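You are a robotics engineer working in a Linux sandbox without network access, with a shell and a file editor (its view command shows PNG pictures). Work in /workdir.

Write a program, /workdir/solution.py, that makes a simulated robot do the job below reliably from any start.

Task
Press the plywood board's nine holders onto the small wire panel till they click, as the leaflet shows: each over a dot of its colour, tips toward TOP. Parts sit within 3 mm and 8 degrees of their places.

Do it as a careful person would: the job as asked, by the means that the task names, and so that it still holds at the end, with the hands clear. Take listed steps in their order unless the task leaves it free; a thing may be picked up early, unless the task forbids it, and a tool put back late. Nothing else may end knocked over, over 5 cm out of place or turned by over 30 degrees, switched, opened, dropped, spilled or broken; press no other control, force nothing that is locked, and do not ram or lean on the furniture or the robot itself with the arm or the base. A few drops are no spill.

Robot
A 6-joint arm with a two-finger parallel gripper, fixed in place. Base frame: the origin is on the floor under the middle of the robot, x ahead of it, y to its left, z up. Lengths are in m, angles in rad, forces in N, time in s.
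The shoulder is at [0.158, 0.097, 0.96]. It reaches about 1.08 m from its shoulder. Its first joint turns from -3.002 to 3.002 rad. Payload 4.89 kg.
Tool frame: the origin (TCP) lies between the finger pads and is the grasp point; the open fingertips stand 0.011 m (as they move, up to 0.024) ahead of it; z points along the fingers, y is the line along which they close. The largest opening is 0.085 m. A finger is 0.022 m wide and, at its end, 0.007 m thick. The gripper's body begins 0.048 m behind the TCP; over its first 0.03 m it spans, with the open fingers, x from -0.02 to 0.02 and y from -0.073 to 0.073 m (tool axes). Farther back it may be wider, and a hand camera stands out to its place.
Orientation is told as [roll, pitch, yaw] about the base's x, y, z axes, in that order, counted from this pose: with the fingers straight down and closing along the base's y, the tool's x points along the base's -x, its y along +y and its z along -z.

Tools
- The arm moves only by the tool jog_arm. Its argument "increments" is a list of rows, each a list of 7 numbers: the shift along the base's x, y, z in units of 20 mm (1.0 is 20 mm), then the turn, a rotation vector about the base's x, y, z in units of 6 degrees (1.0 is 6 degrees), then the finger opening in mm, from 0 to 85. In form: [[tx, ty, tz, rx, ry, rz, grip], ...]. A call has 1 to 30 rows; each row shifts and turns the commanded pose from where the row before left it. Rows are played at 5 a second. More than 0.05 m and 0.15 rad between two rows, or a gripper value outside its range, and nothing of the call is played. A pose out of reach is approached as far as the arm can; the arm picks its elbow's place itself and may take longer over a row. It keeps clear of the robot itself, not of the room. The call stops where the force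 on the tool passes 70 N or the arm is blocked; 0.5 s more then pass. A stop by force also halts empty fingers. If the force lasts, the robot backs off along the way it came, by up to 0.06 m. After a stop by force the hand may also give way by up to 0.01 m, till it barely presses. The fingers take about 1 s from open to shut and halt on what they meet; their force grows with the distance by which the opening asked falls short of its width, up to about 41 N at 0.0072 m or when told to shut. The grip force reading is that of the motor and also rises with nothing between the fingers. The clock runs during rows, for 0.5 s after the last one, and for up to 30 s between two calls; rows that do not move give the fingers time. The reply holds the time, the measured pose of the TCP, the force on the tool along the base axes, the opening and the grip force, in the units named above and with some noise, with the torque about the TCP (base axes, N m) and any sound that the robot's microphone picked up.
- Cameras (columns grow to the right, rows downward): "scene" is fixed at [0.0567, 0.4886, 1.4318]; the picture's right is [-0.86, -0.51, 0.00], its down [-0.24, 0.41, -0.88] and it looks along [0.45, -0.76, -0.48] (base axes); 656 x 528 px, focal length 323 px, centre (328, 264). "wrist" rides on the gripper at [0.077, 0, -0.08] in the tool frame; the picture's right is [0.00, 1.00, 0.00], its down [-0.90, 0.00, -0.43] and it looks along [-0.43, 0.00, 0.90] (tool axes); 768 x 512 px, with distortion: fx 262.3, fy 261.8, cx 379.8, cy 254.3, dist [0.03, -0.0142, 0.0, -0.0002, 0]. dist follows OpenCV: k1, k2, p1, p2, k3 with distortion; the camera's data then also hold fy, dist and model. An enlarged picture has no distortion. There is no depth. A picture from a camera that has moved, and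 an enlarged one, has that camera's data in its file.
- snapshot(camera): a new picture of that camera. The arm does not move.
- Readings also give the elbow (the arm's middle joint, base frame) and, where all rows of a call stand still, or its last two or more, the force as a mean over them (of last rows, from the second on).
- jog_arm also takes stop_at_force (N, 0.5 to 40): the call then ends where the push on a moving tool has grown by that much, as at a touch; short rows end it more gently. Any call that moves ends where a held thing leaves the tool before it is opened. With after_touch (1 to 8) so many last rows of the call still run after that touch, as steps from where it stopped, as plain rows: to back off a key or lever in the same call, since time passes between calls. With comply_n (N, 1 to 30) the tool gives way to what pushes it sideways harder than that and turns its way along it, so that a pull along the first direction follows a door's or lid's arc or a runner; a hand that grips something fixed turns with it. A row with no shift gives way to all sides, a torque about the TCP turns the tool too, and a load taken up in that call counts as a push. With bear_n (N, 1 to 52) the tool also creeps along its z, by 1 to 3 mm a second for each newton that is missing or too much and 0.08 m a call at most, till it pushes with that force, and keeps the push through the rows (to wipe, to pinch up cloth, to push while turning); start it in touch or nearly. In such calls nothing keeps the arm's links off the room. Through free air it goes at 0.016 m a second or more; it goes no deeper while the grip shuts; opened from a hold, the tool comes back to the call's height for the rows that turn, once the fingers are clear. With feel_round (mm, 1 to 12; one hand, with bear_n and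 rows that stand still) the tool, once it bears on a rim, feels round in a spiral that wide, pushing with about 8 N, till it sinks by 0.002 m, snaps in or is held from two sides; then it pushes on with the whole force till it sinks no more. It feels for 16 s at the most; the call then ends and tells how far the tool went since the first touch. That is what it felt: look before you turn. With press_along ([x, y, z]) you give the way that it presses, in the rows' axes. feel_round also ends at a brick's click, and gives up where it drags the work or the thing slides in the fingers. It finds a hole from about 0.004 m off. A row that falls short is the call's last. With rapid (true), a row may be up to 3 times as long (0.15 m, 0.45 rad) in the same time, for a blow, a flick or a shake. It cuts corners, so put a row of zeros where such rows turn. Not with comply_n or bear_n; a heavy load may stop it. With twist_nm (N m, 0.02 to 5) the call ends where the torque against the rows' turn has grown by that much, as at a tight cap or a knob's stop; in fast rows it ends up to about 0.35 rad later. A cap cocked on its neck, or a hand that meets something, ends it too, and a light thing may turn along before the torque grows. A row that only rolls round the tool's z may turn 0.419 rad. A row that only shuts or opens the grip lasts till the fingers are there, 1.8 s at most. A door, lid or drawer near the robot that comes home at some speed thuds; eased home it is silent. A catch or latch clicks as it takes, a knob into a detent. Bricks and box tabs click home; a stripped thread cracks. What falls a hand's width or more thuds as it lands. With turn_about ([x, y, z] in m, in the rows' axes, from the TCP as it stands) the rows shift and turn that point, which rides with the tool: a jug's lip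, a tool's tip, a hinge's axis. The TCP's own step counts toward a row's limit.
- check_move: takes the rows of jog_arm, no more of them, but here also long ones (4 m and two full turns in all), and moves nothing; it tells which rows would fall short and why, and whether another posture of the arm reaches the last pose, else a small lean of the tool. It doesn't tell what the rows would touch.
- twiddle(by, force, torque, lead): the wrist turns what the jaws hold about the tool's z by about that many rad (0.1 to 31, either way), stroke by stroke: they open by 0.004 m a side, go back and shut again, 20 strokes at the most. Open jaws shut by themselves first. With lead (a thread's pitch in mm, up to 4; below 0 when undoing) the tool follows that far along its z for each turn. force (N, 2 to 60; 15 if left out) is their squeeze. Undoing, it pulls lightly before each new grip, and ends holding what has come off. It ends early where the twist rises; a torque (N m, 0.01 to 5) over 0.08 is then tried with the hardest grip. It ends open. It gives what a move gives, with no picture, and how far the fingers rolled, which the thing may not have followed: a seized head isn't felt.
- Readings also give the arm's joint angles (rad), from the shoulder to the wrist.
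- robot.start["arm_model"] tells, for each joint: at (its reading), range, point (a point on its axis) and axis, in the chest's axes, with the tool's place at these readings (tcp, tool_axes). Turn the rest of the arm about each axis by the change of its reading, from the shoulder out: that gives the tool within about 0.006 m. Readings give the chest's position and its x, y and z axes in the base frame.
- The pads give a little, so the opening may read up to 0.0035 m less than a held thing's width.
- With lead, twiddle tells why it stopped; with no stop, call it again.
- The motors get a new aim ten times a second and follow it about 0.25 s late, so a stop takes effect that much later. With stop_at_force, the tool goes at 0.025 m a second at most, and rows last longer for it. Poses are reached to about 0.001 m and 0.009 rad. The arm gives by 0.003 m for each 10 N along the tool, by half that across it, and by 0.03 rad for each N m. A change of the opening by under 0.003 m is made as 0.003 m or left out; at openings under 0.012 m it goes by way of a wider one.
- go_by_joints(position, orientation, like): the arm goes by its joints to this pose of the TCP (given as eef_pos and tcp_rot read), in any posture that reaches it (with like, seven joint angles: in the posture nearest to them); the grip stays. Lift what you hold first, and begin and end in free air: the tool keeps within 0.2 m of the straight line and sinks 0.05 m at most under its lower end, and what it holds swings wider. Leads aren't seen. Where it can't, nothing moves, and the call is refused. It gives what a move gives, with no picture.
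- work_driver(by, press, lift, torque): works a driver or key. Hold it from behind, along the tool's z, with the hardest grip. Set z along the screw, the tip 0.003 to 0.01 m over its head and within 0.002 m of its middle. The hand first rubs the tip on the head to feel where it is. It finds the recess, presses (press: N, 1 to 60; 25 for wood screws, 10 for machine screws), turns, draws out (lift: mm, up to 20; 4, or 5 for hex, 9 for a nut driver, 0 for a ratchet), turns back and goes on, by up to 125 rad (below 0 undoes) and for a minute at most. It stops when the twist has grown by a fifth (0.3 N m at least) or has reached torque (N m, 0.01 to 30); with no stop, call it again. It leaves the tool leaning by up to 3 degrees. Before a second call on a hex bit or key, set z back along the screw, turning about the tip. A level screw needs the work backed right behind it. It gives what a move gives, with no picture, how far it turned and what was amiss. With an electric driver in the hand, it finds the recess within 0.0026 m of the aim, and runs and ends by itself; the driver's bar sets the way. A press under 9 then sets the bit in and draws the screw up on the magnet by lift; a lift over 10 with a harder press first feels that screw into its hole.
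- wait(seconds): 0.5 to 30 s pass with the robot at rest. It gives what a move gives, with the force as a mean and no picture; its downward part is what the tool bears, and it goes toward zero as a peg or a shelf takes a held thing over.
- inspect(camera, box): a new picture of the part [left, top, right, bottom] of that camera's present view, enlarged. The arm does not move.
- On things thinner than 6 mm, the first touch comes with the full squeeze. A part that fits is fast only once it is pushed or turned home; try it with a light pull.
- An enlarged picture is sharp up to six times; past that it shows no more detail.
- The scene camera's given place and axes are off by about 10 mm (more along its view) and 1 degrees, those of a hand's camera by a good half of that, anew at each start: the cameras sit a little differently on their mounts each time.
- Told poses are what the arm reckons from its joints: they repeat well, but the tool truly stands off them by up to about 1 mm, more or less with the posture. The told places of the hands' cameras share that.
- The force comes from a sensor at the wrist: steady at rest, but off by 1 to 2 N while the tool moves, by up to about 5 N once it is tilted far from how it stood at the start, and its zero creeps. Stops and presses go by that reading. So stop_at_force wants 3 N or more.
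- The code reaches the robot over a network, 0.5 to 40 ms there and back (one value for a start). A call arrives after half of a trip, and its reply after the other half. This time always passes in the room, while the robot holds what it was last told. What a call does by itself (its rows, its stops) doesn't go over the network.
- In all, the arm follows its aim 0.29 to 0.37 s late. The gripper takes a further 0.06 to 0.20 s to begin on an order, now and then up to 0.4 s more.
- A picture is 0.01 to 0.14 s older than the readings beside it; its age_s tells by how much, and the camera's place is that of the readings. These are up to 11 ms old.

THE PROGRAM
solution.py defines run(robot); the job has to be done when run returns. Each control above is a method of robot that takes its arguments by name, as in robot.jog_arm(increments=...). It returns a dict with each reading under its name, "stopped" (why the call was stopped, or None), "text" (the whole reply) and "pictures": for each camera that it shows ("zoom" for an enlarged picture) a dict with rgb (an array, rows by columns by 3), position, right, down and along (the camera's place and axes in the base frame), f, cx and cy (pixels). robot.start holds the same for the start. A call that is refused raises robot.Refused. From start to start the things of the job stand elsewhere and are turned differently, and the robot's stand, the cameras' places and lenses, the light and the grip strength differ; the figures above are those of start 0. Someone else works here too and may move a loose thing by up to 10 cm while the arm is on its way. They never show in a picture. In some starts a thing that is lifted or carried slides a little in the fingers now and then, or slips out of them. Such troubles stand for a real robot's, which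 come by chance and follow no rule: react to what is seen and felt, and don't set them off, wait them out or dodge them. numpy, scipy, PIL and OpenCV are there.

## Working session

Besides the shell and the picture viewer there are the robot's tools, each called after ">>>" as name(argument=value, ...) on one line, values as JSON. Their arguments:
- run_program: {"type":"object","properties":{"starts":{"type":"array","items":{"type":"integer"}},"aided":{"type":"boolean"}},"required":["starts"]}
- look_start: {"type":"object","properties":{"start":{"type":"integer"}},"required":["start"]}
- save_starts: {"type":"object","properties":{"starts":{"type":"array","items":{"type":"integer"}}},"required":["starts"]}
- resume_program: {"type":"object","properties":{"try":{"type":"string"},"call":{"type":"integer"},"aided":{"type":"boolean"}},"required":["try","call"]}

Start 0 reads:
clock: 0.0
eef_pos: [0.4996, -0.254, 1.1524]
tcp_rot: [0.0, 0.0, 0.002]
wrist_force: [0.0, 0.0, 0.0]
torque: [0.0, 0.0, 0.0]
finger_gap: 0.0853
finger_force: 0.0
joint angles: [-0.792, -0.005, 0.0, 1.552, 1.546, 1.569, -0.792]
elbow: [0.0632, 0.0069, 1.3849]
chest position: [0.0, -0.0001, 0.96]
chest axes: [[1.0, 0.0, 0.0], [0.0, 1.0, 0.0], [0.0, 0.0, 1.0]]
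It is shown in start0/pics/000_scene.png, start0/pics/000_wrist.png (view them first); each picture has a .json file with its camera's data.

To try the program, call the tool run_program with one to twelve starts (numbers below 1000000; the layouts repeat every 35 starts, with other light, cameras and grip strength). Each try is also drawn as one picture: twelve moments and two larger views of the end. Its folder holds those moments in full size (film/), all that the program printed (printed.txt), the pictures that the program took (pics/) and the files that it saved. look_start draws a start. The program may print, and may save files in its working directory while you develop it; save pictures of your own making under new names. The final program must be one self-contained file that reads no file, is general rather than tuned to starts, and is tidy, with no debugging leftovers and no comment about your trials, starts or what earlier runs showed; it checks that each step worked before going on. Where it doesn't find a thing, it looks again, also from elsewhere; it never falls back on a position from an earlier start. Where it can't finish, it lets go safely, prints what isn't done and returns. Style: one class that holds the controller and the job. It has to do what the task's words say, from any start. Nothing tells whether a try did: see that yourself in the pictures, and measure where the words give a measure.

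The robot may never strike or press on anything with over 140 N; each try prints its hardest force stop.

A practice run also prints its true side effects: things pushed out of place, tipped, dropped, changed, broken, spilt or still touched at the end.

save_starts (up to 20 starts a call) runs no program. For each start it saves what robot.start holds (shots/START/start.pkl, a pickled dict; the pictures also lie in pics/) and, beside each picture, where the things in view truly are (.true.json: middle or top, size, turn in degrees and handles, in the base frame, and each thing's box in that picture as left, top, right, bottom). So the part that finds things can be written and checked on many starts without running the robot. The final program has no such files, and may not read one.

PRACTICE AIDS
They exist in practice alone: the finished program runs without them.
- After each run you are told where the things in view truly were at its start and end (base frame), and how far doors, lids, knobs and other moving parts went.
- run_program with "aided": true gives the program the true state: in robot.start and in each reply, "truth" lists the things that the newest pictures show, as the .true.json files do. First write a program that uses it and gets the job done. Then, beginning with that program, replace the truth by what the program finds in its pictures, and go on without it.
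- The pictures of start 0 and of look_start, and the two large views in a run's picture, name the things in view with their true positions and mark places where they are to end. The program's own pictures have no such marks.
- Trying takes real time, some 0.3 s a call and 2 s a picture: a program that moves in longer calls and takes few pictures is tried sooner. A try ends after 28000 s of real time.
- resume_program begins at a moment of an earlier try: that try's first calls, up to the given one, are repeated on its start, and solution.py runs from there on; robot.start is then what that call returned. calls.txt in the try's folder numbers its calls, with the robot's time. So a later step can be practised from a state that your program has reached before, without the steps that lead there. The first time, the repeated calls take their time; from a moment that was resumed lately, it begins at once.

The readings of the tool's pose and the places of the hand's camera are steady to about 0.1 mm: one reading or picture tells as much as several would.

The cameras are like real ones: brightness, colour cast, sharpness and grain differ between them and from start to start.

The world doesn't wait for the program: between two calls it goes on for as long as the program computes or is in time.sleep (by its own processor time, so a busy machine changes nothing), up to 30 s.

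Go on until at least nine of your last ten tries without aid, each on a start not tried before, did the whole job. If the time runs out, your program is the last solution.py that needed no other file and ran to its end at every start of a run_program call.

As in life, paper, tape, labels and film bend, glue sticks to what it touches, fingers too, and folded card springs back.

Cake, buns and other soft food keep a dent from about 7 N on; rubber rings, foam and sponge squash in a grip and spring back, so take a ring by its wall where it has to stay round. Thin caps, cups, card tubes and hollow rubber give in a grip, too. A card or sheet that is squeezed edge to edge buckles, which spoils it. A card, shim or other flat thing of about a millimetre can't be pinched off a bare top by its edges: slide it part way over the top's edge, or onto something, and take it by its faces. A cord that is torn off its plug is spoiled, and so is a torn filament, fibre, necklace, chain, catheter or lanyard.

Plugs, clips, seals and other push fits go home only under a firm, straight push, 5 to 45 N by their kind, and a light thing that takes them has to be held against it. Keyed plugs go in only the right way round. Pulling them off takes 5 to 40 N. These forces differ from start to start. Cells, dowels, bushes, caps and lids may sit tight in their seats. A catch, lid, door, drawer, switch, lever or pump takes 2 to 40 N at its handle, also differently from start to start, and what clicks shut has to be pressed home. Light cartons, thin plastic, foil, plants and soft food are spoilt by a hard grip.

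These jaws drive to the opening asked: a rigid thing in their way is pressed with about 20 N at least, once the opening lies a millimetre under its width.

```bash
cd /workdir; ls -laR . | head -50; cat start0/pics/*.json; nproc; free -g; python3 -V
```

```text
.:
total 16
drwxr-xr-x  4 agent agent 4096 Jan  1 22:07 .
drwxr-xr-x 22 root  root  4096 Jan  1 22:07 ..
drwxr-xr-x  2 agent agent 4096 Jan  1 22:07 pics
drwxr-xr-x  3 agent agent 4096 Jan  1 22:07 start0

./pics:
total 8
drwxr-xr-x 2 agent agent 4096 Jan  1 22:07 .
drwxr-xr-x 4 agent agent 4096 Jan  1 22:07 ..

./start0:
total 12
drwxr-xr-x 3 agent agent 4096 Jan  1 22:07 .
drwxr-xr-x 4 agent agent 4096 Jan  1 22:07 ..
drwxr-xr-x 2 agent agent 4096 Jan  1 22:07 pics

./start0/pics:
total 1072
drwxr-xr-x 2 agent agent   4096 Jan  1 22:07 .
drwxr-xr-x 3 agent agent   4096 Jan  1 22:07 ..
-rw-r--r-- 1 agent agent    197 Jan  1  1970 000_scene.json
-rw-r--r-- 1 agent agent 478518 Jan  1  1970 000_scene.png
-rw-r--r-- 1 agent agent    268 Jan  1  1970 000_wrist.json
-rw-r--r-- 1 agent agent 598573 Jan  1  1970 000_wrist.png
{"position": [0.0567, 0.4886, 1.4318], "right": [-0.862, -0.5069, 0.0], "down": [-0.242, 0.4115, -0.8787], "along": [0.4454, -0.7574, -0.4774], "f": 323.2, "cx": 328.0, "cy": 264.0, "age_s": 0.027}{"position": [0.4226, -0.254, 1.2333], "right": [-0.001, 1.0, 0.0009], "down": [0.9026, 0.0005, 0.4305], "along": [0.4305, 0.0013, -0.9026], "f": 262.3, "cx": 379.8, "cy": 254.3, "fy": 261.8, "dist": [0.03, -0.0142, 0.0, -0.0002, 0], "model": "radial", "age_s": 0.048}2
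               total        used        free      shared  buff/cache   available
Mem:               3           0           3           0           0           3
Swap:              0           0           0
Python 3.13.15
```

View /workdir/start0/pics/000_scene.png

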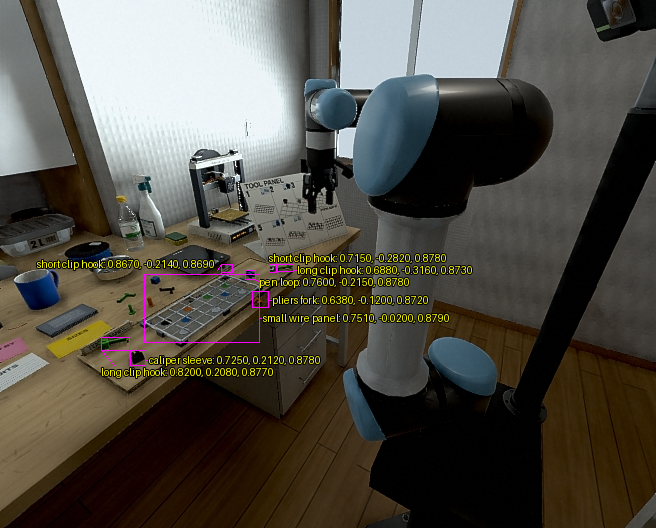

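View /workdir/start0/pics/000_wrist.png

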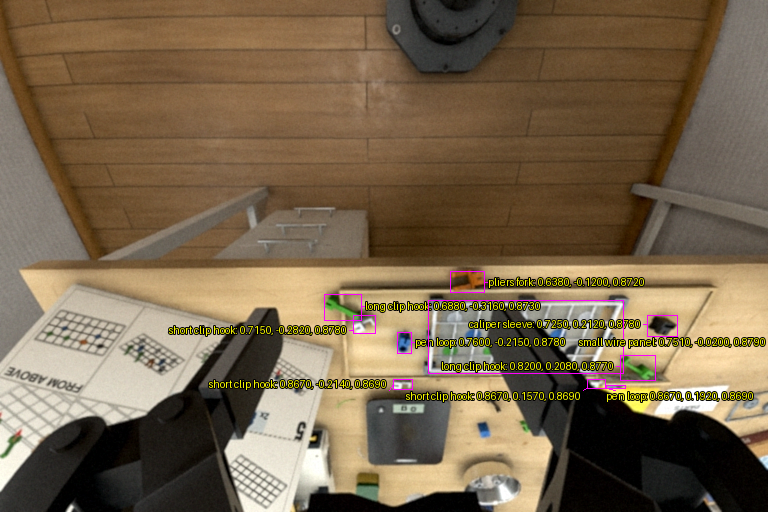

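>>> save_starts(starts=[0,1,2,3,4,5,6,7,8,9,10,11,12,13,14,15,16,17,18,19])

```text
shots/0: start.pkl, pics/000_scene.true.json, pics/000_wrist.true.json
shots/1: start.pkl, pics/000_scene.true.json, pics/000_wrist.true.json
shots/2: start.pkl, pics/000_scene.true.json, pics/000_wrist.true.json
shots/3: start.pkl, pics/000_scene.true.json, pics/000_wrist.true.json
shots/4: start.pkl, pics/000_scene.true.json, pics/000_wrist.true.json
shots/5: start.pkl, pics/000_scene.true.json, pics/000_wrist.true.json
shots/6: start.pkl, pics/000_scene.true.json, pics/000_wrist.true.json
shots/7: start.pkl, pics/000_scene.true.json, pics/000_wrist.true.json
shots/8: start.pkl, pics/000_scene.true.json, pics/000_wrist.true.json
shots/9: start.pkl, pics/000_scene.true.json, pics/000_wrist.true.json
shots/10: start.pkl, pics/000_scene.true.json, pics/000_wrist.true.json
shots/11: start.pkl, pics/000_scene.true.json, pics/000_wrist.true.json
shots/12: start.pkl, pics/000_scene.true.json, pics/000_wrist.true.json
shots/13: start.pkl, pics/000_scene.true.json, pics/000_wrist.true.json
shots/14: start.pkl, pics/000_scene.true.json, pics/000_wrist.true.json
shots/15: start.pkl, pics/000_scene.true.json, pics/000_wrist.true.json
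shots/16: start.pkl, pics/000_scene.true.json, pics/000_wrist.true.json
shots/17: start.pkl, pics/000_scene.true.json, pics/000_wrist.true.json
shots/18: start.pkl, pics/000_scene.true.json, pics/000_wrist.true.json
shots/19: start.pkl, pics/000_scene.true.json, pics/000_wrist.true.json
```

>>> look_start(start=1)

```text
clock: 0.0
eef_pos: [0.4893, -0.3211, 1.1274]
tcp_rot: [0.0, 0.0, 0.0]
wrist_force: [0.0, 0.0, 0.0]
torque: [0.0, 0.0, 0.0]
finger_gap: 0.0852
finger_force: 0.0
joint angles: [-0.894, 0.065, 0.0, 1.545, 1.609, 1.571, -0.894]
elbow: [0.0829, -0.0169, 1.3841]
chest position: [0.0, 0.0001, 0.96]
chest axes: [[1.0, -0.0002, 0.0], [0.0002, 1.0, 0.0], [0.0, 0.0, 1.0]]
pictures: runs/002_start1/pics/000_scene.png, runs/002_start1/pics/000_wrist.png
```

```bash
cd /workdir; ls . shots/0 shots/0/pics runs; cat shots/0/pics/000_wrist.true.json; echo; cat shots/0/pics/000_scene.true.json; python3 -c "
import pickle
s=pickle.load(open('shots/0/start.pkl','rb'))
for k,v in s.items():
    if k!='pictures': print(k,v)
for k,v in s['pictures'].items():
    print(k,{a:(b if a!='rgb' else b.shape) for a,b in v.items()})
"
```

```text
.:
pics
runs
shots
start0

runs:
002_start1

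shots/0:
pics
start.pkl

shots/0/pics:
000_scene.json
000_scene.png
000_scene.true.json
000_wrist.json
000_wrist.png
000_wrist.true.json
{"time_s": 0.0, "things": [{"name": "caliper sleeve", "centre": [0.725, 0.212, 0.878], "size": [0.024, 0.018, 0.025], "yaw": -104.0, "tilt": 90, "foot_top_z": [0.869, 0.887], "box": [647, 315, 677, 336]}, {"name": "pliers fork", "centre": [0.638, -0.12, 0.872], "size": [0.028, 0.018, 0.045], "yaw": 10.0, "tilt": 90, "foot_top_z": [0.858, 0.887], "box": [450, 271, 484, 292]}, {"name": "long clip hook", "centre": [0.82, 0.208, 0.877], "size": [0.018, 0.018, 0.057], "yaw": -120.0, "tilt": 96, "foot_top_z": [0.865, 0.888], "box": [620, 355, 655, 380]}, {"name": "long clip hook", "centre": [0.688, -0.316, 0.873], "size": [0.018, 0.018, 0.057], "yaw": -25.0, "tilt": 80, "foot_top_z": [0.86, 0.887], "box": [324, 294, 361, 320]}, {"name": "pen loop", "centre": [0.76, -0.215, 0.878], "size": [0.02, 0.018, 0.033], "yaw": 79.0, "tilt": 90, "foot_top_z": [0.869, 0.887], "box": [397, 332, 411, 353]}, {"name": "pen loop", "centre": [0.867, 0.192, 0.869], "size": [0.02, 0.018, 0.033], "yaw": 169.0, "tilt": 90, "foot_top_z": [0.86, 0.878], "box": [606, 385, 625, 388]}, {"name": "short clip hook", "centre": [0.867, 0.157, 0.869], "size": [0.018, 0.018, 0.033], "yaw": 91.0, "tilt": 90, "foot_top_z": [0.86, 0.878], "box": [587, 379, 605, 388]}, {"name": "short clip hook", "centre": [0.867, -0.214, 0.869], "size": [0.018, 0.018, 0.033], "yaw": 85.0, "tilt": 90, "foot_top_z": [0.86, 0.878], "box": [393, 379, 412, 389]}, {"name": "short clip hook", "centre": [0.715, -0.282, 0.878], "size": [0.018, 0.018, 0.033], "yaw": 116.0, "tilt": 90, "foot_top_z": [0.869, 0.887], "box": [353, 315, 375, 333]}, {"name": "small wire panel", "centre": [0.751, -0.02, 0.879],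 "size": [0.298, 0.152, 0.006], "yaw": -90.0, "tilt": 0, "foot_top_z": [0.876, 0.882], "box": [428, 300, 623, 373]}]}
{"time_s": 0.0, "things": [{"name": "caliper sleeve", "centre": [0.725, 0.212, 0.878], "size": [0.024, 0.018, 0.025], "yaw": -104.0, "tilt": 90, "foot_top_z": [0.869, 0.887], "box": [130, 350, 145, 365]}, {"name": "pliers fork", "centre": [0.638, -0.12, 0.872], "size": [0.028, 0.018, 0.045], "yaw": 10.0, "tilt": 90, "foot_top_z": [0.858, 0.887], "box": [252, 291, 268, 307]}, {"name": "long clip hook", "centre": [0.82, 0.208, 0.877], "size": [0.018, 0.018, 0.057], "yaw": -120.0, "tilt": 96, "foot_top_z": [0.865, 0.888], "box": [101, 337, 129, 350]}, {"name": "long clip hook", "centre": [0.688, -0.316, 0.873], "size": [0.018, 0.018, 0.057], "yaw": -25.0, "tilt": 80, "foot_top_z": [0.86, 0.887], "box": [277, 264, 293, 271]}, {"name": "pen loop", "centre": [0.76, -0.215, 0.878], "size": [0.02, 0.018, 0.033], "yaw": 79.0, "tilt": 90, "foot_top_z": [0.869, 0.887], "box": [245, 270, 255, 279]}, {"name": "pen loop", "centre": [0.867, 0.192, 0.869], "size": [0.02, 0.018, 0.033], "yaw": 169.0, "tilt": 90, "foot_top_z": [0.86, 0.878]}, {"name": "short clip hook", "centre": [0.867, 0.157, 0.869], "size": [0.018, 0.018, 0.033], "yaw": 91.0, "tilt": 90, "foot_top_z": [0.86, 0.878]}, {"name": "short clip hook", "centre": [0.867, -0.214, 0.869], "size": [0.018, 0.018, 0.033], "yaw": 85.0, "tilt": 90, "foot_top_z": [0.86, 0.878], "box": [221, 264, 232, 272]}, {"name": "short clip hook", "centre": [0.715, -0.282, 0.878], "size": [0.018, 0.018, 0.033], "yaw": 116.0, "tilt": 90, "foot_top_z": [0.869, 0.887], "box": [269, 264, 276, 272]}, {"name": "small wire panel", "centre": [0.751, -0.02, 0.879], "size": [0.298, 0.152, 0.006], "yaw": -90.0, "tilt": 0, "foot_top_z": [0.876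, 0.882], "box": [144, 274, 259, 342]}]}stopped None
text clock: 0.0
eef_pos: [0.4996, -0.254, 1.1524]
tcp_rot: [0.0, 0.0, 0.002]
wrist_force: [0.0, 0.0, 0.0]
torque: [0.0, 0.0, 0.0]
finger_gap: 0.0853
finger_force: 0.0
joint angles: [-0.792, -0.005, 0.0, 1.552, 1.546, 1.569, -0.792]
elbow: [0.0632, 0.0069, 1.3849]
chest position: [0.0, -0.0001, 0.96]
chest axes: [[1.0, 0.0, 0.0], [0.0, 1.0, 0.0], [0.0, 0.0, 1.0]]
clock 0.0
eef_pos [0.4996, -0.254, 1.1524]
tcp_rot [0.0, 0.0, 0.002]
wrist_force [0.0, 0.0, 0.0]
torque [0.0, 0.0, 0.0]
finger_gap 0.0853
finger_force 0.0
joint angles [-0.792, -0.005, 0.0, 1.552, 1.546, 1.569, -0.792]
elbow [0.0632, 0.0069, 1.3849]
chest position [0.0, -0.0001, 0.96]
chest axes [[1.0, 0.0, 0.0], [0.0, 1.0, 0.0], [0.0, 0.0, 1.0]]
arm_model {'at': [-0.79151, -0.00524, 0.0, 1.5516, 1.54654, 1.56992, -0.79255], 'range': [[-2.96706, 2.96706], [-1.65806, 1.95477], [0.0, 0.0], [0.03491, 2.86234], [-1.15192, 4.76475], [-2.96706, 2.96706], [-3.05433, 3.05433]], 'point': [[0.06, 0.0, 0.0], [0.1582, 0.097, 0.0], [0.1582, 0.097, 0.0], [0.0634, 0.0065, 0.425], [0.3388, -0.2723, 0.4346], [0.4292, -0.183, 0.4346], [0.4995, -0.2541, 0.3346]], 'axis': [[0.0, 0.0, 1.0], [0.7114, 0.7028, 0.0], [0.0, 0.0, 0.0], [0.7114, 0.7028, 0.0], [-0.7114, -0.7028, 0.0], [-0.7028, 0.7114, -0.0003], [0.0008, 0.0004, -1.0]], 'slides': [False, False, False, False, False, False, False], 'tcp': [0.4996, -0.2541, 0.1926], 'tool_axes': [[-1.0, -0.001, -0.0008], [-0.001, 1.0, 0.0004], [0.0008, 0.0004, -1.0]]}
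scene {'position': array([0.0567, 0.4886, 1.4318]), 'right': array([-0.862 , -0.5069,  0.    ]), 'down': array([-0.242 ,  0.4115, -0.8787]), 'along': array([ 0.4454, -0.7574, -0.4774]), 'f': 323.2, 'cx': 328.0, 'cy': 264.0, 'age_s': 0.027, 'rgb': (528, 656, 3)}
wrist {'position': array([ 0.4226, -0.254 ,  1.2333]), 'right': array([-1.e-03,  1.e+00,  9.e-04]), 'down': array([9.026e-01, 5.000e-04, 4.305e-01]), 'along': array([ 0.4305,  0.0013, -0.9026]), 'f': 262.3, 'cx': 379.8, 'cy': 254.3, 'fy': 261.8, 'dist': array([ 0.03  , -0.0142,  0.    , -0.0002,  0.    ]), 'model': 'radial', 'age_s': 0.048, 'rgb': (512, 768, 3)}
```

View /workdir/runs/002_start1/pics/000_scene.png

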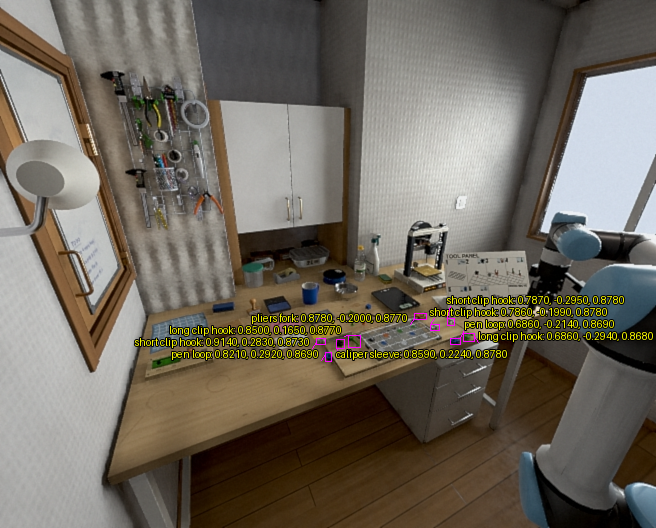

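View /workdir/runs/002_start1/pics/000_wrist.png

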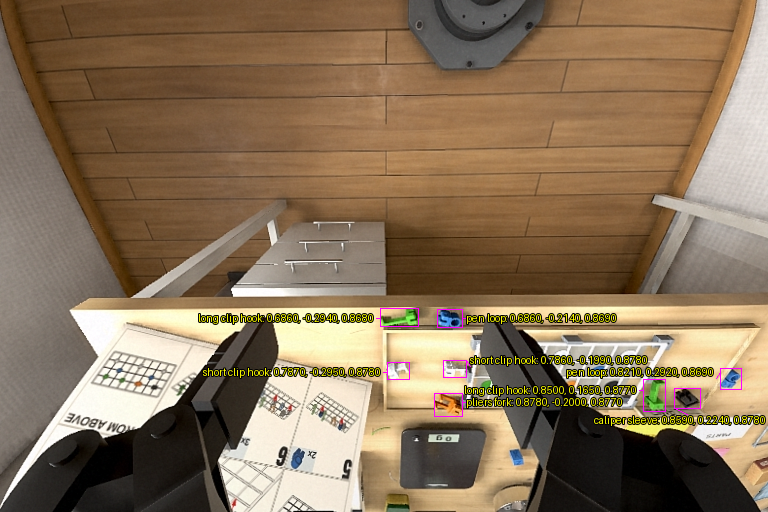

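```bash
cd /workdir; python3 -c "
import json,pickle
for i in range(20):
    s=pickle.load(open(f'shots/{i}/start.pkl','rb'))
    T={}
    for c in ['scene','wrist']:
        for t in json.load(open(f'shots/{i}/pics/000_{c}.true.json'))['things']:
            T[(t['name'],tuple(t['centre']))]=t
    print(i,s['eef_pos'],s['tcp_rot'],s['chest position'],s['arm_model']['point'][1],s['pictures']['scene']['position'],s['pictures']['scene']['f'],s['pictures']['wrist']['f'],s['pictures']['wrist']['rgb'].shape)
    for t in T.values(): print('   ',t['name'],t['centre'],t['size'],t['yaw'],t['tilt'],t['foot_top_z'], [k for k in t if k not in ('name','centre','size','yaw','tilt','foot_top_z','box')])
"
```

```text
0 [0.4996, -0.254, 1.1524] [0.0, 0.0, 0.002] [0.0, -0.0001, 0.96] [0.1582, 0.097, 0.0] [0.0567 0.4886 1.4318] 323.2 262.3 (512, 768, 3)
    caliper sleeve [0.725, 0.212, 0.878] [0.024, 0.018, 0.025] -104.0 90 [0.869, 0.887] []
    pliers fork [0.638, -0.12, 0.872] [0.028, 0.018, 0.045] 10.0 90 [0.858, 0.887] []
    long clip hook [0.82, 0.208, 0.877] [0.018, 0.018, 0.057] -120.0 96 [0.865, 0.888] []
    long clip hook [0.688, -0.316, 0.873] [0.018, 0.018, 0.057] -25.0 80 [0.86, 0.887] []
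    pen loop [0.76, -0.215, 0.878] [0.02, 0.018, 0.033] 79.0 90 [0.869, 0.887] []
    pen loop [0.867, 0.192, 0.869] [0.02, 0.018, 0.033] 169.0 90 [0.86, 0.878] []
    short clip hook [0.867, 0.157, 0.869] [0.018, 0.018, 0.033] 91.0 90 [0.86, 0.878] []
    short clip hook [0.867, -0.214, 0.869] [0.018, 0.018, 0.033] 85.0 90 [0.86, 0.878] []
    short clip hook [0.715, -0.282, 0.878] [0.018, 0.018, 0.033] 116.0 90 [0.869, 0.887] []
    small wire panel [0.751, -0.02, 0.879] [0.298, 0.152, 0.006] -90.0 0 [0.876, 0.882] []
1 [0.4893, -0.3211, 1.1274] [0.0, 0.0, 0.0] [0.0, 0.0001, 0.96] [0.1676, 0.0864, 0.0] [0.0626 0.644  1.5931] 276.4 262.3 (512, 768, 3)
    caliper sleeve [0.859, 0.224, 0.878] [0.024, 0.018, 0.025] 127.0 90 [0.869, 0.887] []
    pliers fork [0.878, -0.2, 0.877] [0.028, 0.018, 0.045] -22.0 96 [0.866, 0.888] []
    long clip hook [0.85, 0.165, 0.877] [0.018, 0.018, 0.057] -170.0 96 [0.865, 0.888] []
    long clip hook [0.686, -0.294, 0.868] [0.018, 0.018, 0.057] -72.0 96 [0.856, 0.879] []
    pen loop [0.686, -0.214, 0.869] [0.02, 0.018, 0.033] 165.0 90 [0.86, 0.878] []
    pen loop [0.821, 0.292, 0.869] [0.02, 0.018, 0.033] -100.0 90 [0.86, 0.878] []
    short clip hook [0.914, 0.283, 0.873] [0.018, 0.018, 0.033] 51.0 71 [0.859, 0.887] []
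    short clip hook [0.786, -0.199, 0.878] [0.018, 0.018, 0.033] 85.0 90 [0.869, 0.887] []
    short clip hook [0.787, -0.295, 0.878] [0.018, 0.018, 0.033] 116.0 90 [0.869, 0.887] []
2 [0.4608, -0.3191, 1.2076] [0.0, 0.0, 0.0] [0.0001, -0.0001, 0.9599] [0.1712, 0.0818, 0.0] [ 0.0627 -0.496   1.4318] 320.1 262.3 (512, 768, 3)
    caliper sleeve [0.653, 0.248, 0.878] [0.024, 0.018, 0.025] 145.0 90 [0.869, 0.887] []
    pliers fork [0.592, -0.062, 0.873] [0.028, 0.018, 0.045] 35.0 88 [0.857, 0.889] []
    long clip hook [0.773, 0.184, 0.877] [0.018, 0.018, 0.057] 78.0 96 [0.865, 0.888] []
    long clip hook [0.677, -0.272, 0.877] [0.018, 0.018, 0.057] 56.0 96 [0.865, 0.888] []
    pen loop [0.696, -0.203, 0.878] [0.02, 0.018, 0.033] 136.0 90 [0.869, 0.887] []
    pen loop [0.594, 0.252, 0.869] [0.02, 0.018, 0.033] 177.0 90 [0.86, 0.878] []
    short clip hook [0.711, 0.177, 0.878] [0.018, 0.018, 0.033] 136.0 90 [0.869, 0.887] []
    short clip hook [0.593, -0.211, 0.869] [0.018, 0.018, 0.033] -86.0 90 [0.86, 0.878] []
    short clip hook [0.816, -0.293, 0.869] [0.018, 0.018, 0.033] 96.0 90 [0.86, 0.878] []
3 [0.4903, -0.081, 1.2197] [0.0, 0.0, 0.0] [-0.0, 0.0001, 0.9599] [0.1258, 0.1213, 0.0] [ 0.2234 -0.6379  1.4306] 299.6 262.3 (512, 768, 3)
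    caliper sleeve [0.794, 0.278, 0.878] [0.024, 0.018, 0.025] 114.0 90 [0.869, 0.887] []
    pliers fork [0.857, -0.17, 0.891] [0.028, 0.018, 0.045] -90.0 0 [0.869, 0.914] []
    long clip hook [0.871, 0.215, 0.877] [0.018, 0.018, 0.057] -103.0 96 [0.865, 0.888] []
    long clip hook [0.782, -0.17, 0.877] [0.018, 0.018, 0.057] 174.0 96 [0.865, 0.888] []
    pen loop [0.801, -0.248, 0.878] [0.02, 0.018, 0.033] -101.0 90 [0.869, 0.887] []
    pen loop [0.689, 0.219, 0.874] [0.02, 0.018, 0.033] 57.0 66 [0.859, 0.889] []
    short clip hook [0.837, 0.3, 0.878] [0.018, 0.018, 0.033] 85.0 90 [0.869, 0.887] []
    short clip hook [0.695, 0.14, 0.869] [0.018, 0.018, 0.033] -81.0 90 [0.86, 0.878] []
    short clip hook [0.854, -0.251, 0.878] [0.018, 0.018, 0.033] -30.0 90 [0.869, 0.887] []
4 [0.5602, -0.0251, 1.1553] [0.0, -0.002, 0.0] [0.0001, 0.0, 0.9601] [0.1035, 0.131, 0.0] [0.4066 0.6399 1.4204] 255.4 262.3 (512, 768, 3)
    caliper sleeve [0.927, 0.298, 0.869] [0.024, 0.018, 0.025] -123.0 90 [0.86, 0.878] []
    pliers fork [0.772, -0.144, 0.878] [0.028, 0.018, 0.045] -55.0 89 [0.869, 0.888] []
    long clip hook [0.69, 0.319, 0.874] [0.018, 0.018, 0.057] -180.0 77 [0.859, 0.889] []
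    long clip hook [0.743, -0.103, 0.877] [0.018, 0.018, 0.057] -177.0 96 [0.865, 0.888] []
    pen loop [0.823, -0.139, 0.878] [0.02, 0.018, 0.033] 38.0 90 [0.869, 0.887] []
    pen loop [0.7, 0.444, 0.869] [0.02, 0.018, 0.033] 160.0 90 [0.86, 0.878] []
    short clip hook [0.814, 0.318, 0.878] [0.018, 0.018, 0.033] -35.0 90 [0.869, 0.887] []
    short clip hook [0.785, -0.049, 0.878] [0.018, 0.018, 0.033] 71.0 90 [0.869, 0.887] []
    short clip hook [0.805, -0.102, 0.885] [0.018, 0.018, 0.033] 0.0 0 [0.869, 0.902] []
    small wire panel [0.801, 0.13, 0.879] [0.298, 0.152, 0.006] -90.0 0 [0.876, 0.882] []
    tool panel project board [0.805, 0.13, 0.876] [0.6, 0.2, 0.033] -90.0 0 [0.86, 0.893] []
5 [-0.0069, -0.5603, 1.1564] [0.0, 0.0, 0.002] [-0.0001, 0.0002, 0.96] [0.1892, -0.0484, 0.0] [ 0.2175 -0.6496  1.5841] 230.5 262.3 (512, 768, 3)
    caliper sleeve [0.574, -0.589, 0.869] [0.024, 0.018, 0.025] 121.0 90 [0.86, 0.878] []
    pliers fork [0.253, -0.754, 0.877] [0.028, 0.018, 0.045] 133.0 96 [0.866, 0.888] []
    long clip hook [0.509, -0.477, 0.877] [0.018, 0.018, 0.057] -29.0 96 [0.865, 0.888] []
    long clip hook [0.176, -0.658, 0.868] [0.018, 0.018, 0.057] -130.0 96 [0.856, 0.879] []
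    pen loop [0.237, -0.875, 0.879] [0.02, 0.018, 0.033] 50.0 86 [0.869, 0.889] []
    pen loop [0.588, -0.465, 0.878] [0.02, 0.018, 0.033] -166.0 90 [0.869, 0.887] []
    short clip hook [0.651, -0.5, 0.869] [0.018, 0.018, 0.033] 53.0 90 [0.86, 0.878] []
    short clip hook [0.204, -0.77, 0.878] [0.018, 0.018, 0.033] 123.0 90 [0.869, 0.887] []
    short clip hook [0.153, -0.79, 0.878] [0.018, 0.018, 0.033] -94.0 90 [0.869, 0.887] []
6 [0.4737, 0.0625, 1.1365] [0.0, 0.0, 0.0] [0.0001, -0.0, 0.9601] [0.0841, 0.1359, 0.0] [0.2295 0.6408 1.4318] 245.7 262.3 (512, 768, 3)
    caliper sleeve [0.792, 0.22, 0.878] [0.024, 0.018, 0.025] 160.0 90 [0.869, 0.887] []
    pliers fork [0.829, -0.29, 0.877] [0.028, 0.018, 0.045] 98.0 96 [0.866, 0.888] []
    long clip hook [0.786, 0.292, 0.875] [0.018, 0.018, 0.057] 81.0 77 [0.86, 0.89] []
    long clip hook [0.92, -0.124, 0.868] [0.018, 0.018, 0.057] 82.0 96 [0.856, 0.879] []
    pen loop [0.741, -0.234, 0.878] [0.02, 0.018, 0.033] -49.0 90 [0.869, 0.887] []
    pen loop [0.875, 0.208, 0.878] [0.02, 0.018, 0.033] -12.0 90 [0.869, 0.887] []
    short clip hook [0.8, 0.26, 0.878] [0.018, 0.018, 0.033] 50.0 90 [0.869, 0.887] []
    short clip hook [0.787, -0.282, 0.878] [0.018, 0.018, 0.033] 164.0 90 [0.869, 0.887] []
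    small wire panel [0.801, -0.02, 0.879] [0.298, 0.152, 0.006] -90.0 0 [0.876, 0.882] []
    tool panel project board [0.805, -0.02, 0.876] [0.6, 0.2, 0.033] -90.0 0 [0.86, 0.893] []
7 [0.5712, -0.0115, 1.1995] [0.0, 0.0, 0.0] [-0.0001, 0.0, 0.96] [0.0992, 0.1323, 0.0] [ 0.4098 -0.6391  1.4352] 267.2 262.3 (512, 768, 3)
    caliper sleeve [0.854, 0.319, 0.878] [0.024, 0.018, 0.025] 173.0 90 [0.869, 0.887] []
    pliers fork [0.913, -0.167, 0.876] [0.028, 0.018, 0.045] -91.0 68 [0.859, 0.893] []
    long clip hook [0.699, 0.39, 0.868] [0.018, 0.018, 0.057] 78.0 96 [0.856, 0.879] []
    long clip hook [0.721, -0.199, 0.878] [0.018, 0.018, 0.057] 170.0 91 [0.868, 0.887] []
    pen loop [0.693, -0.149, 0.875] [0.02, 0.018, 0.033] 79.0 60 [0.859, 0.891] []
    pen loop [0.734, 0.294, 0.878] [0.02, 0.018, 0.033] -99.0 90 [0.869, 0.887] []
    short clip hook [0.781, 0.309, 0.878] [0.018, 0.018, 0.033] 0.0 90 [0.869, 0.887] []
    short clip hook [0.92, -0.011, 0.874] [0.018, 0.018, 0.033] -119.0 68 [0.859, 0.888] []
    short clip hook [0.806, -0.103, 0.878] [0.018, 0.018, 0.033] -162.0 90 [0.869, 0.887] []
    small wire panel [0.801, 0.08, 0.879] [0.298, 0.152, 0.006] -90.0 0 [0.876, 0.882] []
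    tool panel project board [0.805, 0.08, 0.876] [0.6, 0.2, 0.033] -90.0 0 [0.86, 0.893] []
8 [0.53, 0.1936, 1.145] [0.0, 0.0, 0.0] [-0.0001, 0.0, 0.9601] [0.0429, 0.1369, 0.0] [0.06   0.6398 1.4205] 268.7 262.3 (512, 768, 3)
    caliper sleeve [0.809, 0.4, 0.869] [0.024, 0.018, 0.025] -174.0 90 [0.86, 0.878] []
    pliers fork [0.727, -0.102, 0.877] [0.028, 0.018, 0.045] -178.0 96 [0.866, 0.888] []
    long clip hook [0.794, 0.271, 0.877] [0.018, 0.018, 0.057] 162.0 96 [0.865, 0.888] []
    long clip hook [0.761, -0.199, 0.878] [0.018, 0.018, 0.057] -76.0 91 [0.868, 0.887] []
    pen loop [0.847, -0.119, 0.878] [0.02, 0.018, 0.033] 171.0 90 [0.869, 0.887] []
    pen loop [0.843, 0.296, 0.878] [0.02, 0.018, 0.033] 71.0 90 [0.869, 0.887] []
    short clip hook [0.692, 0.042, 0.869] [0.018, 0.018, 0.033] -90.0 90 [0.86, 0.878] []
    short clip hook [0.81, -0.104, 0.878] [0.018, 0.018, 0.033] 32.0 90 [0.869, 0.887] []
    short clip hook [0.694, 0.001, 0.869] [0.018, 0.018, 0.033] -93.0 90 [0.86, 0.878] []
    small wire panel [0.801, 0.08, 0.879] [0.298, 0.152, 0.006] -90.0 0 [0.876, 0.882] []
    tool panel project board [0.805, 0.08, 0.876] [0.6, 0.2, 0.033] -90.0 0 [0.86, 0.893] []
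9 [0.4947, -0.2567, 1.1523] [0.0, 0.0, -0.002] [-0.0001, -0.0001, 0.9599] [0.1592, 0.0959, 0.0] [ 0.0609 -0.6396  1.4379] 268.8 262.3 (512, 768, 3)
    caliper sleeve [0.9, 0.253, 0.878] [0.024, 0.018, 0.025] 9.0 90 [0.869, 0.887] []
    pliers fork [0.931, -0.155, 0.879] [0.028, 0.018, 0.045] 41.0 89 [0.869, 0.888] []
    long clip hook [0.806, 0.231, 0.877] [0.018, 0.018, 0.057] -64.0 96 [0.865, 0.888] []
    long clip hook [0.847, -0.246, 0.878] [0.018, 0.018, 0.057] -54.0 91 [0.868, 0.887] []
    pen loop [0.743, -0.177, 0.869] [0.02, 0.018, 0.033] 9.0 90 [0.86, 0.878] []
    pen loop [0.854, 0.358, 0.87] [0.02, 0.018, 0.033] 8.0 88 [0.859, 0.88] []
    short clip hook [0.853, 0.209, 0.878] [0.018, 0.018, 0.033] 60.0 90 [0.869, 0.887] []
    short clip hook [0.775, -0.23, 0.878] [0.018, 0.018, 0.033] 83.0 90 [0.869, 0.887] []
    short clip hook [0.836, -0.199, 0.878] [0.018, 0.018, 0.033] -179.0 90 [0.869, 0.887] []
10 [0.504, 0.0525, 1.1263] [0.0, -0.002, -0.002] [-0.0, -0.0002, 0.9599] [0.0856, 0.1356, 0.0] [ 0.2268 -0.6416  1.5885] 278.8 262.3 (512, 768, 3)
    caliper sleeve [0.879, 0.258, 0.869] [0.024, 0.018, 0.025] -29.0 90 [0.86, 0.878] []
    pliers fork [0.87, -0.243, 0.877] [0.028, 0.018, 0.045] 67.0 96 [0.866, 0.888] []
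    long clip hook [0.871, 0.164, 0.877] [0.018, 0.018, 0.057] 71.0 96 [0.865, 0.888] []
    long clip hook [0.75, -0.332, 0.897] [0.018, 0.018, 0.057] 180.0 0 [0.869, 0.926] []
    pen loop [0.857, -0.332, 0.886] [0.02, 0.018, 0.033] -90.0 0 [0.869, 0.902] []
    pen loop [0.741, 0.244, 0.869] [0.02, 0.018, 0.033] -110.0 90 [0.86, 0.878] []
    short clip hook [0.799, 0.136, 0.878] [0.018, 0.018, 0.033] -47.0 90 [0.869, 0.887] []
    short clip hook [0.833, -0.298, 0.878] [0.018, 0.018, 0.033] -62.0 90 [0.869, 0.887] []
    short clip hook [0.793, -0.291, 0.878] [0.018, 0.018, 0.033] 135.0 90 [0.869, 0.887] []
    small wire panel [0.801, -0.07, 0.879] [0.298, 0.152, 0.006] -90.0 0 [0.876, 0.882] []
    tool panel project board [0.805, -0.07, 0.876] [0.6, 0.2, 0.033] -90.0 0 [0.86, 0.893] []
11 [0.5289, -0.1159, 1.1748] [0.0, 0.0, 0.0] [-0.0, -0.0001, 0.9602] [0.129, 0.1195, 0.0] [ 0.4042 -0.6373  1.4319] 256.3 262.3 (512, 768, 3)
    caliper sleeve [0.821, 0.303, 0.869] [0.024, 0.018, 0.025] -60.0 90 [0.86, 0.878] []
    pliers fork [0.965, -0.245, 0.876] [0.028, 0.018, 0.045] -87.0 70 [0.859, 0.892] []
    long clip hook [0.848, 0.23, 0.877] [0.018, 0.018, 0.057] 154.0 96 [0.865, 0.888] []
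    long clip hook [0.974, -0.089, 0.868] [0.018, 0.018, 0.057] -73.0 96 [0.856, 0.879] []
    pen loop [0.869, -0.215, 0.878] [0.02, 0.018, 0.033] -83.0 90 [0.869, 0.887] []
    pen loop [0.859, 0.155, 0.878] [0.02, 0.018, 0.033] -109.0 90 [0.869, 0.887] []
    short clip hook [0.785, 0.18, 0.878] [0.018, 0.018, 0.033] 97.0 90 [0.869, 0.887] []
    short clip hook [0.909, -0.195, 0.878] [0.018, 0.018, 0.033] 169.0 90 [0.869, 0.887] []
    short clip hook [0.738, -0.151, 0.869] [0.018, 0.018, 0.033] -75.0 90 [0.86, 0.878] []
    small wire panel [0.851, -0.02, 0.879] [0.298, 0.152, 0.006] -90.0 0 [0.876, 0.882] []
12 [0.544, -0.1352, 1.2097] [0.0, 0.0, 0.0] [0.0001, -0.0001, 0.96] [0.1312, 0.1182, 0.0] [0.2229 0.638  1.4303] 310.2 262.3 (512, 768, 3)
    caliper sleeve [0.762, 0.333, 0.878] [0.024, 0.018, 0.025] 12.0 90 [0.869, 0.887] []
    pliers fork [0.68, -0.099, 0.879] [0.028, 0.018, 0.045] -81.0 89 [0.869, 0.888] []
    long clip hook [0.69, 0.308, 0.877] [0.018, 0.018, 0.057] 39.0 96 [0.865, 0.888] []
    long clip hook [0.633, -0.097, 0.868] [0.018, 0.018, 0.057] -81.0 96 [0.856, 0.879] []
    pen loop [0.837, -0.123, 0.878] [0.02, 0.018, 0.033] 2.0 90 [0.869, 0.887] []
    pen loop [0.867, 0.04, 0.869] [0.02, 0.018, 0.033] -172.0 90 [0.86, 0.878] []
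    short clip hook [0.644, 0.06, 0.869] [0.018, 0.018, 0.033] -74.0 90 [0.86, 0.878] []
    short clip hook [0.748, -0.168, 0.878] [0.018, 0.018, 0.033] 85.0 90 [0.869, 0.887] []
    short clip hook [0.677, -0.151, 0.878] [0.018, 0.018, 0.033] 98.0 90 [0.869, 0.887] []
    small wire panel [0.751, 0.08, 0.879] [0.298, 0.152, 0.006] -90.0 0 [0.876, 0.882] []
13 [0.3304, 0.3239, 1.2045] [0.0, 0.0, 0.0] [0.0002, -0.0, 0.9601] [-0.0124, 0.1175, 0.0] [ 0.0548 -0.6393  1.4295] 254.1 262.3 (512, 768, 3)
    caliper sleeve [0.868, 0.159, 0.869] [0.024, 0.018, 0.025] -176.0 90 [0.86, 0.878] []
    pliers fork [0.838, -0.123, 0.879] [0.028, 0.018, 0.045] 28.0 90 [0.869, 0.888] []
    long clip hook [0.747, 0.268, 0.877] [0.018, 0.018, 0.057] 72.0 96 [0.865, 0.888] []
    long clip hook [0.637, -0.127, 0.868] [0.018, 0.018, 0.057] -93.0 96 [0.856, 0.879] []
    pen loop [0.866, -0.058, 0.875] [0.02, 0.018, 0.033] -151.0 78 [0.859, 0.891] []
    pen loop [0.681, 0.363, 0.879] [0.02, 0.018, 0.033] 96.0 90 [0.869, 0.889] []
    short clip hook [0.68, 0.287, 0.878] [0.018, 0.018, 0.033] 40.0 90 [0.869, 0.887] []
    short clip hook [0.736, -0.102, 0.878] [0.018, 0.018, 0.033] 124.0 90 [0.869, 0.887] []
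    short clip hook [0.779, -0.146, 0.878] [0.018, 0.018, 0.033] 77.0 90 [0.869, 0.887] []
14 [0.5291, -0.0449, 1.1786] [0.005, 0.0, -0.003] [0.0001, -0.0001, 0.96] [0.112, 0.1278, 0.0] [0.4053 0.6406 1.4285] 246.1 262.3 (512, 768, 3)
    caliper sleeve [0.839, 0.327, 0.878] [0.024, 0.018, 0.025] 179.0 90 [0.869, 0.887] []
    pliers fork [0.892, -0.052, 0.877] [0.028, 0.018, 0.045] 77.0 96 [0.866, 0.888] []
    long clip hook [0.83, 0.396, 0.877] [0.018, 0.018, 0.057] -45.0 96 [0.865, 0.888] []
    long clip hook [0.789, -0.12, 0.877] [0.018, 0.018, 0.057] 179.0 96 [0.865, 0.888] []
    pen loop [0.907, -0.104, 0.878] [0.02, 0.018, 0.033] 73.0 90 [0.869, 0.887] []
    pen loop [0.775, 0.405, 0.878] [0.02, 0.018, 0.033] -164.0 90 [0.869, 0.887] []
    short clip hook [0.883, 0.44, 0.869] [0.018, 0.018, 0.033] -174.0 90 [0.86, 0.878] []
    short clip hook [0.831, -0.153, 0.878] [0.018, 0.018, 0.033] 176.0 90 [0.869, 0.887] []
    short clip hook [0.844, -0.072, 0.878] [0.018, 0.018, 0.033] 70.0 90 [0.869, 0.887] []
15 [0.3919, 0.3438, 1.2053] [0.002, -0.002, 0.002] [-0.0001, -0.0, 0.9598] [-0.0085, 0.1198, 0.0] [ 0.4014 -0.6373  1.431 ] 294.9 262.3 (512, 768, 3)
    caliper sleeve [0.865, 0.351, 0.878] [0.024, 0.018, 0.025] 24.0 90 [0.869, 0.887] []
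    pliers fork [0.8, -0.186, 0.877] [0.028, 0.018, 0.045] 35.0 96 [0.866, 0.888] []
    long clip hook [0.734, 0.182, 0.868] [0.018, 0.018, 0.057] 108.0 96 [0.856, 0.879] []
    long clip hook [0.911, -0.168, 0.877] [0.018, 0.018, 0.057] 70.0 96 [0.865, 0.888] []
    pen loop [0.877, -0.185, 0.878] [0.02, 0.018, 0.033] -7.0 90 [0.869, 0.887] []
    pen loop [0.966, 0.158, 0.876] [0.02, 0.018, 0.033] -65.0 62 [0.859, 0.893] []
    short clip hook [0.744, 0.306, 0.874] [0.018, 0.018, 0.033] -171.0 69 [0.859, 0.888] []
    short clip hook [0.828, -0.107, 0.878] [0.018, 0.018, 0.033] 141.0 90 [0.869, 0.887] []
    short clip hook [0.781, -0.11, 0.878] [0.018, 0.018, 0.033] 14.0 90 [0.869, 0.887] []
16 [0.5303, 0.0262, 1.1766] [0.0, 0.0, 0.0] [0.0, 0.0001, 0.9599] [0.0919, 0.1343, 0.0] [ 0.2264 -0.6369  1.4353] 259.2 262.3 (512, 768, 3)
    caliper sleeve [0.913, 0.253, 0.878] [0.024, 0.018, 0.025] 102.0 90 [0.869, 0.887] []
    pliers fork [0.743, -0.022, 0.875] [0.028, 0.018, 0.045] 67.0 74 [0.859, 0.892] []
    long clip hook [0.854, 0.255, 0.877] [0.018, 0.018, 0.057] 167.0 96 [0.865, 0.888] []
    long clip hook [0.937, -0.226, 0.878] [0.018, 0.018, 0.057] -72.0 91 [0.868, 0.887] []
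    pen loop [0.881, -0.22, 0.878] [0.02, 0.018, 0.033] -49.0 90 [0.869, 0.887] []
    pen loop [0.75, 0.337, 0.874] [0.02, 0.018, 0.033] 40.0 65 [0.859, 0.889] []
    short clip hook [0.769, 0.227, 0.878] [0.018, 0.018, 0.033] 118.0 90 [0.869, 0.887] []
    short clip hook [0.842, -0.218, 0.878] [0.018, 0.018, 0.033] 37.0 90 [0.869, 0.887] []
    short clip hook [0.911, -0.146, 0.878] [0.018, 0.018, 0.033] -11.0 90 [0.869, 0.887] []
    small wire panel [0.851, 0.03, 0.879] [0.298, 0.152, 0.006] -90.0 0 [0.876, 0.882] []
17 [0.4084, 0.2374, 1.2008] [0.002, -0.002, 0.0] [0.0, 0.0001, 0.9598] [0.0225, 0.1328, 0.0] [ 0.0615 -0.4923  1.433 ] 331.3 262.3 (512, 768, 3)
    caliper sleeve [0.817, 0.357, 0.878] [0.024, 0.018, 0.025] -49.0 90 [0.869, 0.887] []
    pliers fork [0.882, -0.061, 0.878] [0.028, 0.018, 0.045] 154.0 89 [0.869, 0.888] []
    long clip hook [0.871, 0.324, 0.877] [0.018, 0.018, 0.057] -70.0 96 [0.865, 0.888] []
    long clip hook [0.789, -0.144, 0.877] [0.018, 0.018, 0.057] 153.0 96 [0.865, 0.888] []
    pen loop [0.916, -0.128, 0.875] [0.02, 0.018, 0.033] -32.0 77 [0.859, 0.891] []
    pen loop [0.693, 0.07, 0.875] [0.02, 0.018, 0.033] 82.0 62 [0.859, 0.891] []
    short clip hook [0.723, 0.342, 0.878] [0.018, 0.018, 0.033] -141.0 90 [0.869, 0.887] []
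    short clip hook [0.88, -0.1, 0.878] [0.018, 0.018, 0.033] -169.0 90 [0.869, 0.887] []
    short clip hook [0.8, -0.073, 0.878] [0.018, 0.018, 0.033] 169.0 90 [0.869, 0.887] []
18 [0.3684, 0.2521, 1.1186] [-0.002, -0.003, 0.004] [-0.0001, 0.0, 0.96] [0.0134, 0.1299, 0.0] [0.2321 0.643  1.4193] 290.0 262.3 (512, 768, 3)
    caliper sleeve [0.815, 0.319, 0.878] [0.024, 0.018, 0.025] 64.0 90 [0.869, 0.887] []
    pliers fork [0.735, -0.155, 0.877] [0.028, 0.018, 0.045] -169.0 96 [0.866, 0.888] []
    long clip hook [0.688, 0.125, 0.868] [0.018, 0.018, 0.057] -88.0 96 [0.856, 0.879] []
    long clip hook [0.786, -0.118, 0.877] [0.018, 0.018, 0.057] -122.0 96 [0.865, 0.888] []
    pen loop [0.677, -0.115, 0.87] [0.02, 0.018, 0.033] 125.0 88 [0.859, 0.88] []
    pen loop [0.732, 0.397, 0.869] [0.02, 0.018, 0.033] -73.0 90 [0.86, 0.878] []
    short clip hook [0.867, 0.289, 0.878] [0.018, 0.018, 0.033] -34.0 90 [0.869, 0.887] []
    short clip hook [0.776, -0.192, 0.878] [0.018, 0.018, 0.033] -172.0 90 [0.869, 0.887] []
    short clip hook [0.917, -0.173, 0.869] [0.018, 0.018, 0.033] 78.0 90 [0.86, 0.878] []
19 [0.4623, 0.1449, 1.1198] [0.0, 0.0, 0.0] [-0.0, -0.0, 0.9599] [0.0562, 0.1379, 0.0] [ 0.4081 -0.4912  1.5899] 286.7 262.3 (512, 768, 3)
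    caliper sleeve [0.749, 0.231, 0.878] [0.024, 0.018, 0.025] 124.0 90 [0.869, 0.887] []
    pliers fork [0.777, -0.195, 0.877] [0.028, 0.018, 0.045] 2.0 96 [0.866, 0.888] []
    long clip hook [0.804, 0.235, 0.877] [0.018, 0.018, 0.057] -94.0 96 [0.865, 0.888] []
    long clip hook [0.811, -0.292, 0.877] [0.018, 0.018, 0.057] 163.0 96 [0.865, 0.888] []
    pen loop [0.705, -0.241, 0.878] [0.02, 0.018, 0.033] 137.0 90 [0.869, 0.887] []
    pen loop [0.692, 0.24, 0.878] [0.02, 0.018, 0.033] 155.0 90 [0.869, 0.887] []
    short clip hook [0.747, 0.186, 0.878] [0.018, 0.018, 0.033] 99.0 90 [0.869, 0.887] []
    short clip hook [0.768, -0.264, 0.878] [0.018, 0.018, 0.033] 49.0 90 [0.869, 0.887] []
    short clip hook [0.865, -0.287, 0.869] [0.018, 0.018, 0.033] 96.0 90 [0.86, 0.878] []
    small wire panel [0.751, -0.02, 0.879] [0.298, 0.152, 0.006] -90.0 0 [0.876, 0.882] []
    tool panel project board [0.755, -0.02, 0.876] [0.6, 0.2, 0.033] -90.0 0 [0.86, 0.893] []
```

```bash
cd /workdir; mkdir -p dev; cat > dev/base.py <<'EOF'
import numpy as np, pickle, json
from scipy.spatial.transform import Rotation as Rot
R0=np.diag([-1.,1.,-1.])
def pose_of(r):
    return np.array(r['eef_pos'],float), Rot.from_euler('xyz',r['tcp_rot']).as_matrix()@R0
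def ori(roll=0,pitch=0,yaw=0):
    return Rot.from_euler('xyz',np.radians([roll,pitch,yaw])).as_matrix()@R0
class Arm:
    def __init__(s,robot):
        s.robot=robot; s.last=robot.start; s.p,s.R=pose_of(robot.start); s.g=85; s.n=0
    def move(s,p=None,R=None,g=None,step=0.04,astep=0.12,hold=0,**kw):
        p=s.p if p is None else np.array(p,float); R=s.R if R is None else R
        if g is not None: s.g=g
        rv=Rot.from_matrix(R@s.R.T).as_rotvec(); d=p-s.p
        n=max(1,int(np.ceil(max(np.linalg.norm(d)/step,np.linalg.norm(rv)/astep))))
        rows=[list(d/n/0.02)+list(np.degrees(rv)/n/6)+[s.g]]*n+[[0]*6+[s.g]]*hold
        for i in range(0,len(rows),30):
            r=s.robot.jog_arm(increments=[[float(x) for x in q] for q in rows[i:i+30]],**kw)
            if r['stopped']: break
        s.last=r
        if r['stopped']:
            print('stopped',r['stopped']); s.p,s.R=pose_of(r)
        else: s.p,s.R=p,R
        return r
    def keep(s,name,r):
        pickle.dump(r,open(name+'.pkl','wb'))
        return r
EOF
cat dev/base.py > solution.py; cat >> solution.py <<'EOF'
def run(robot):
    a=Arm(robot)
    print(robot.start.keys())
    r=a.move([0.70,-0.02,1.15],ori(0,15,0))
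    print(r['text']); print(r.keys(), r['pictures'].keys())
    a.keep('over',robot.snapshot(camera='wrist'))
    r=a.keep('overz',robot.inspect(camera='wrist',box=[230,150,530,350]))
    print(r['text']); print({k:(v if k!='rgb' else v.shape) for k,v in r['pictures']['zoom'].items()})
    r=a.move([0.80,-0.02,1.0],ori(0,25,0))
    a.keep('low',robot.snapshot(camera='wrist'))
    a.keep('lowz',robot.inspect(camera='wrist',box=[230,130,530,330]))
    r=a.move([0.80,-0.25,1.0],ori(0,25,0))
    a.keep('low2',robot.snapshot(camera='wrist'))
    r=a.move([0.80,0.2,1.0],ori(0,25,0))
    a.keep('low3',robot.snapshot(camera='wrist'))
    r=a.move([0.6,-0.2,1.15],ori(0,0,0))
    r=a.move([0.62,-0.3,1.15],ori(0,-30,-60))
    a.keep('leaf',robot.snapshot(camera='wrist'))
    r=robot.inspect(camera='scene',box=[235,165,355,265])
    print({k:(v if k!='rgb' else v.shape) for k,v in r['pictures']['zoom'].items()})
EOF
```

```text
(no output)
```

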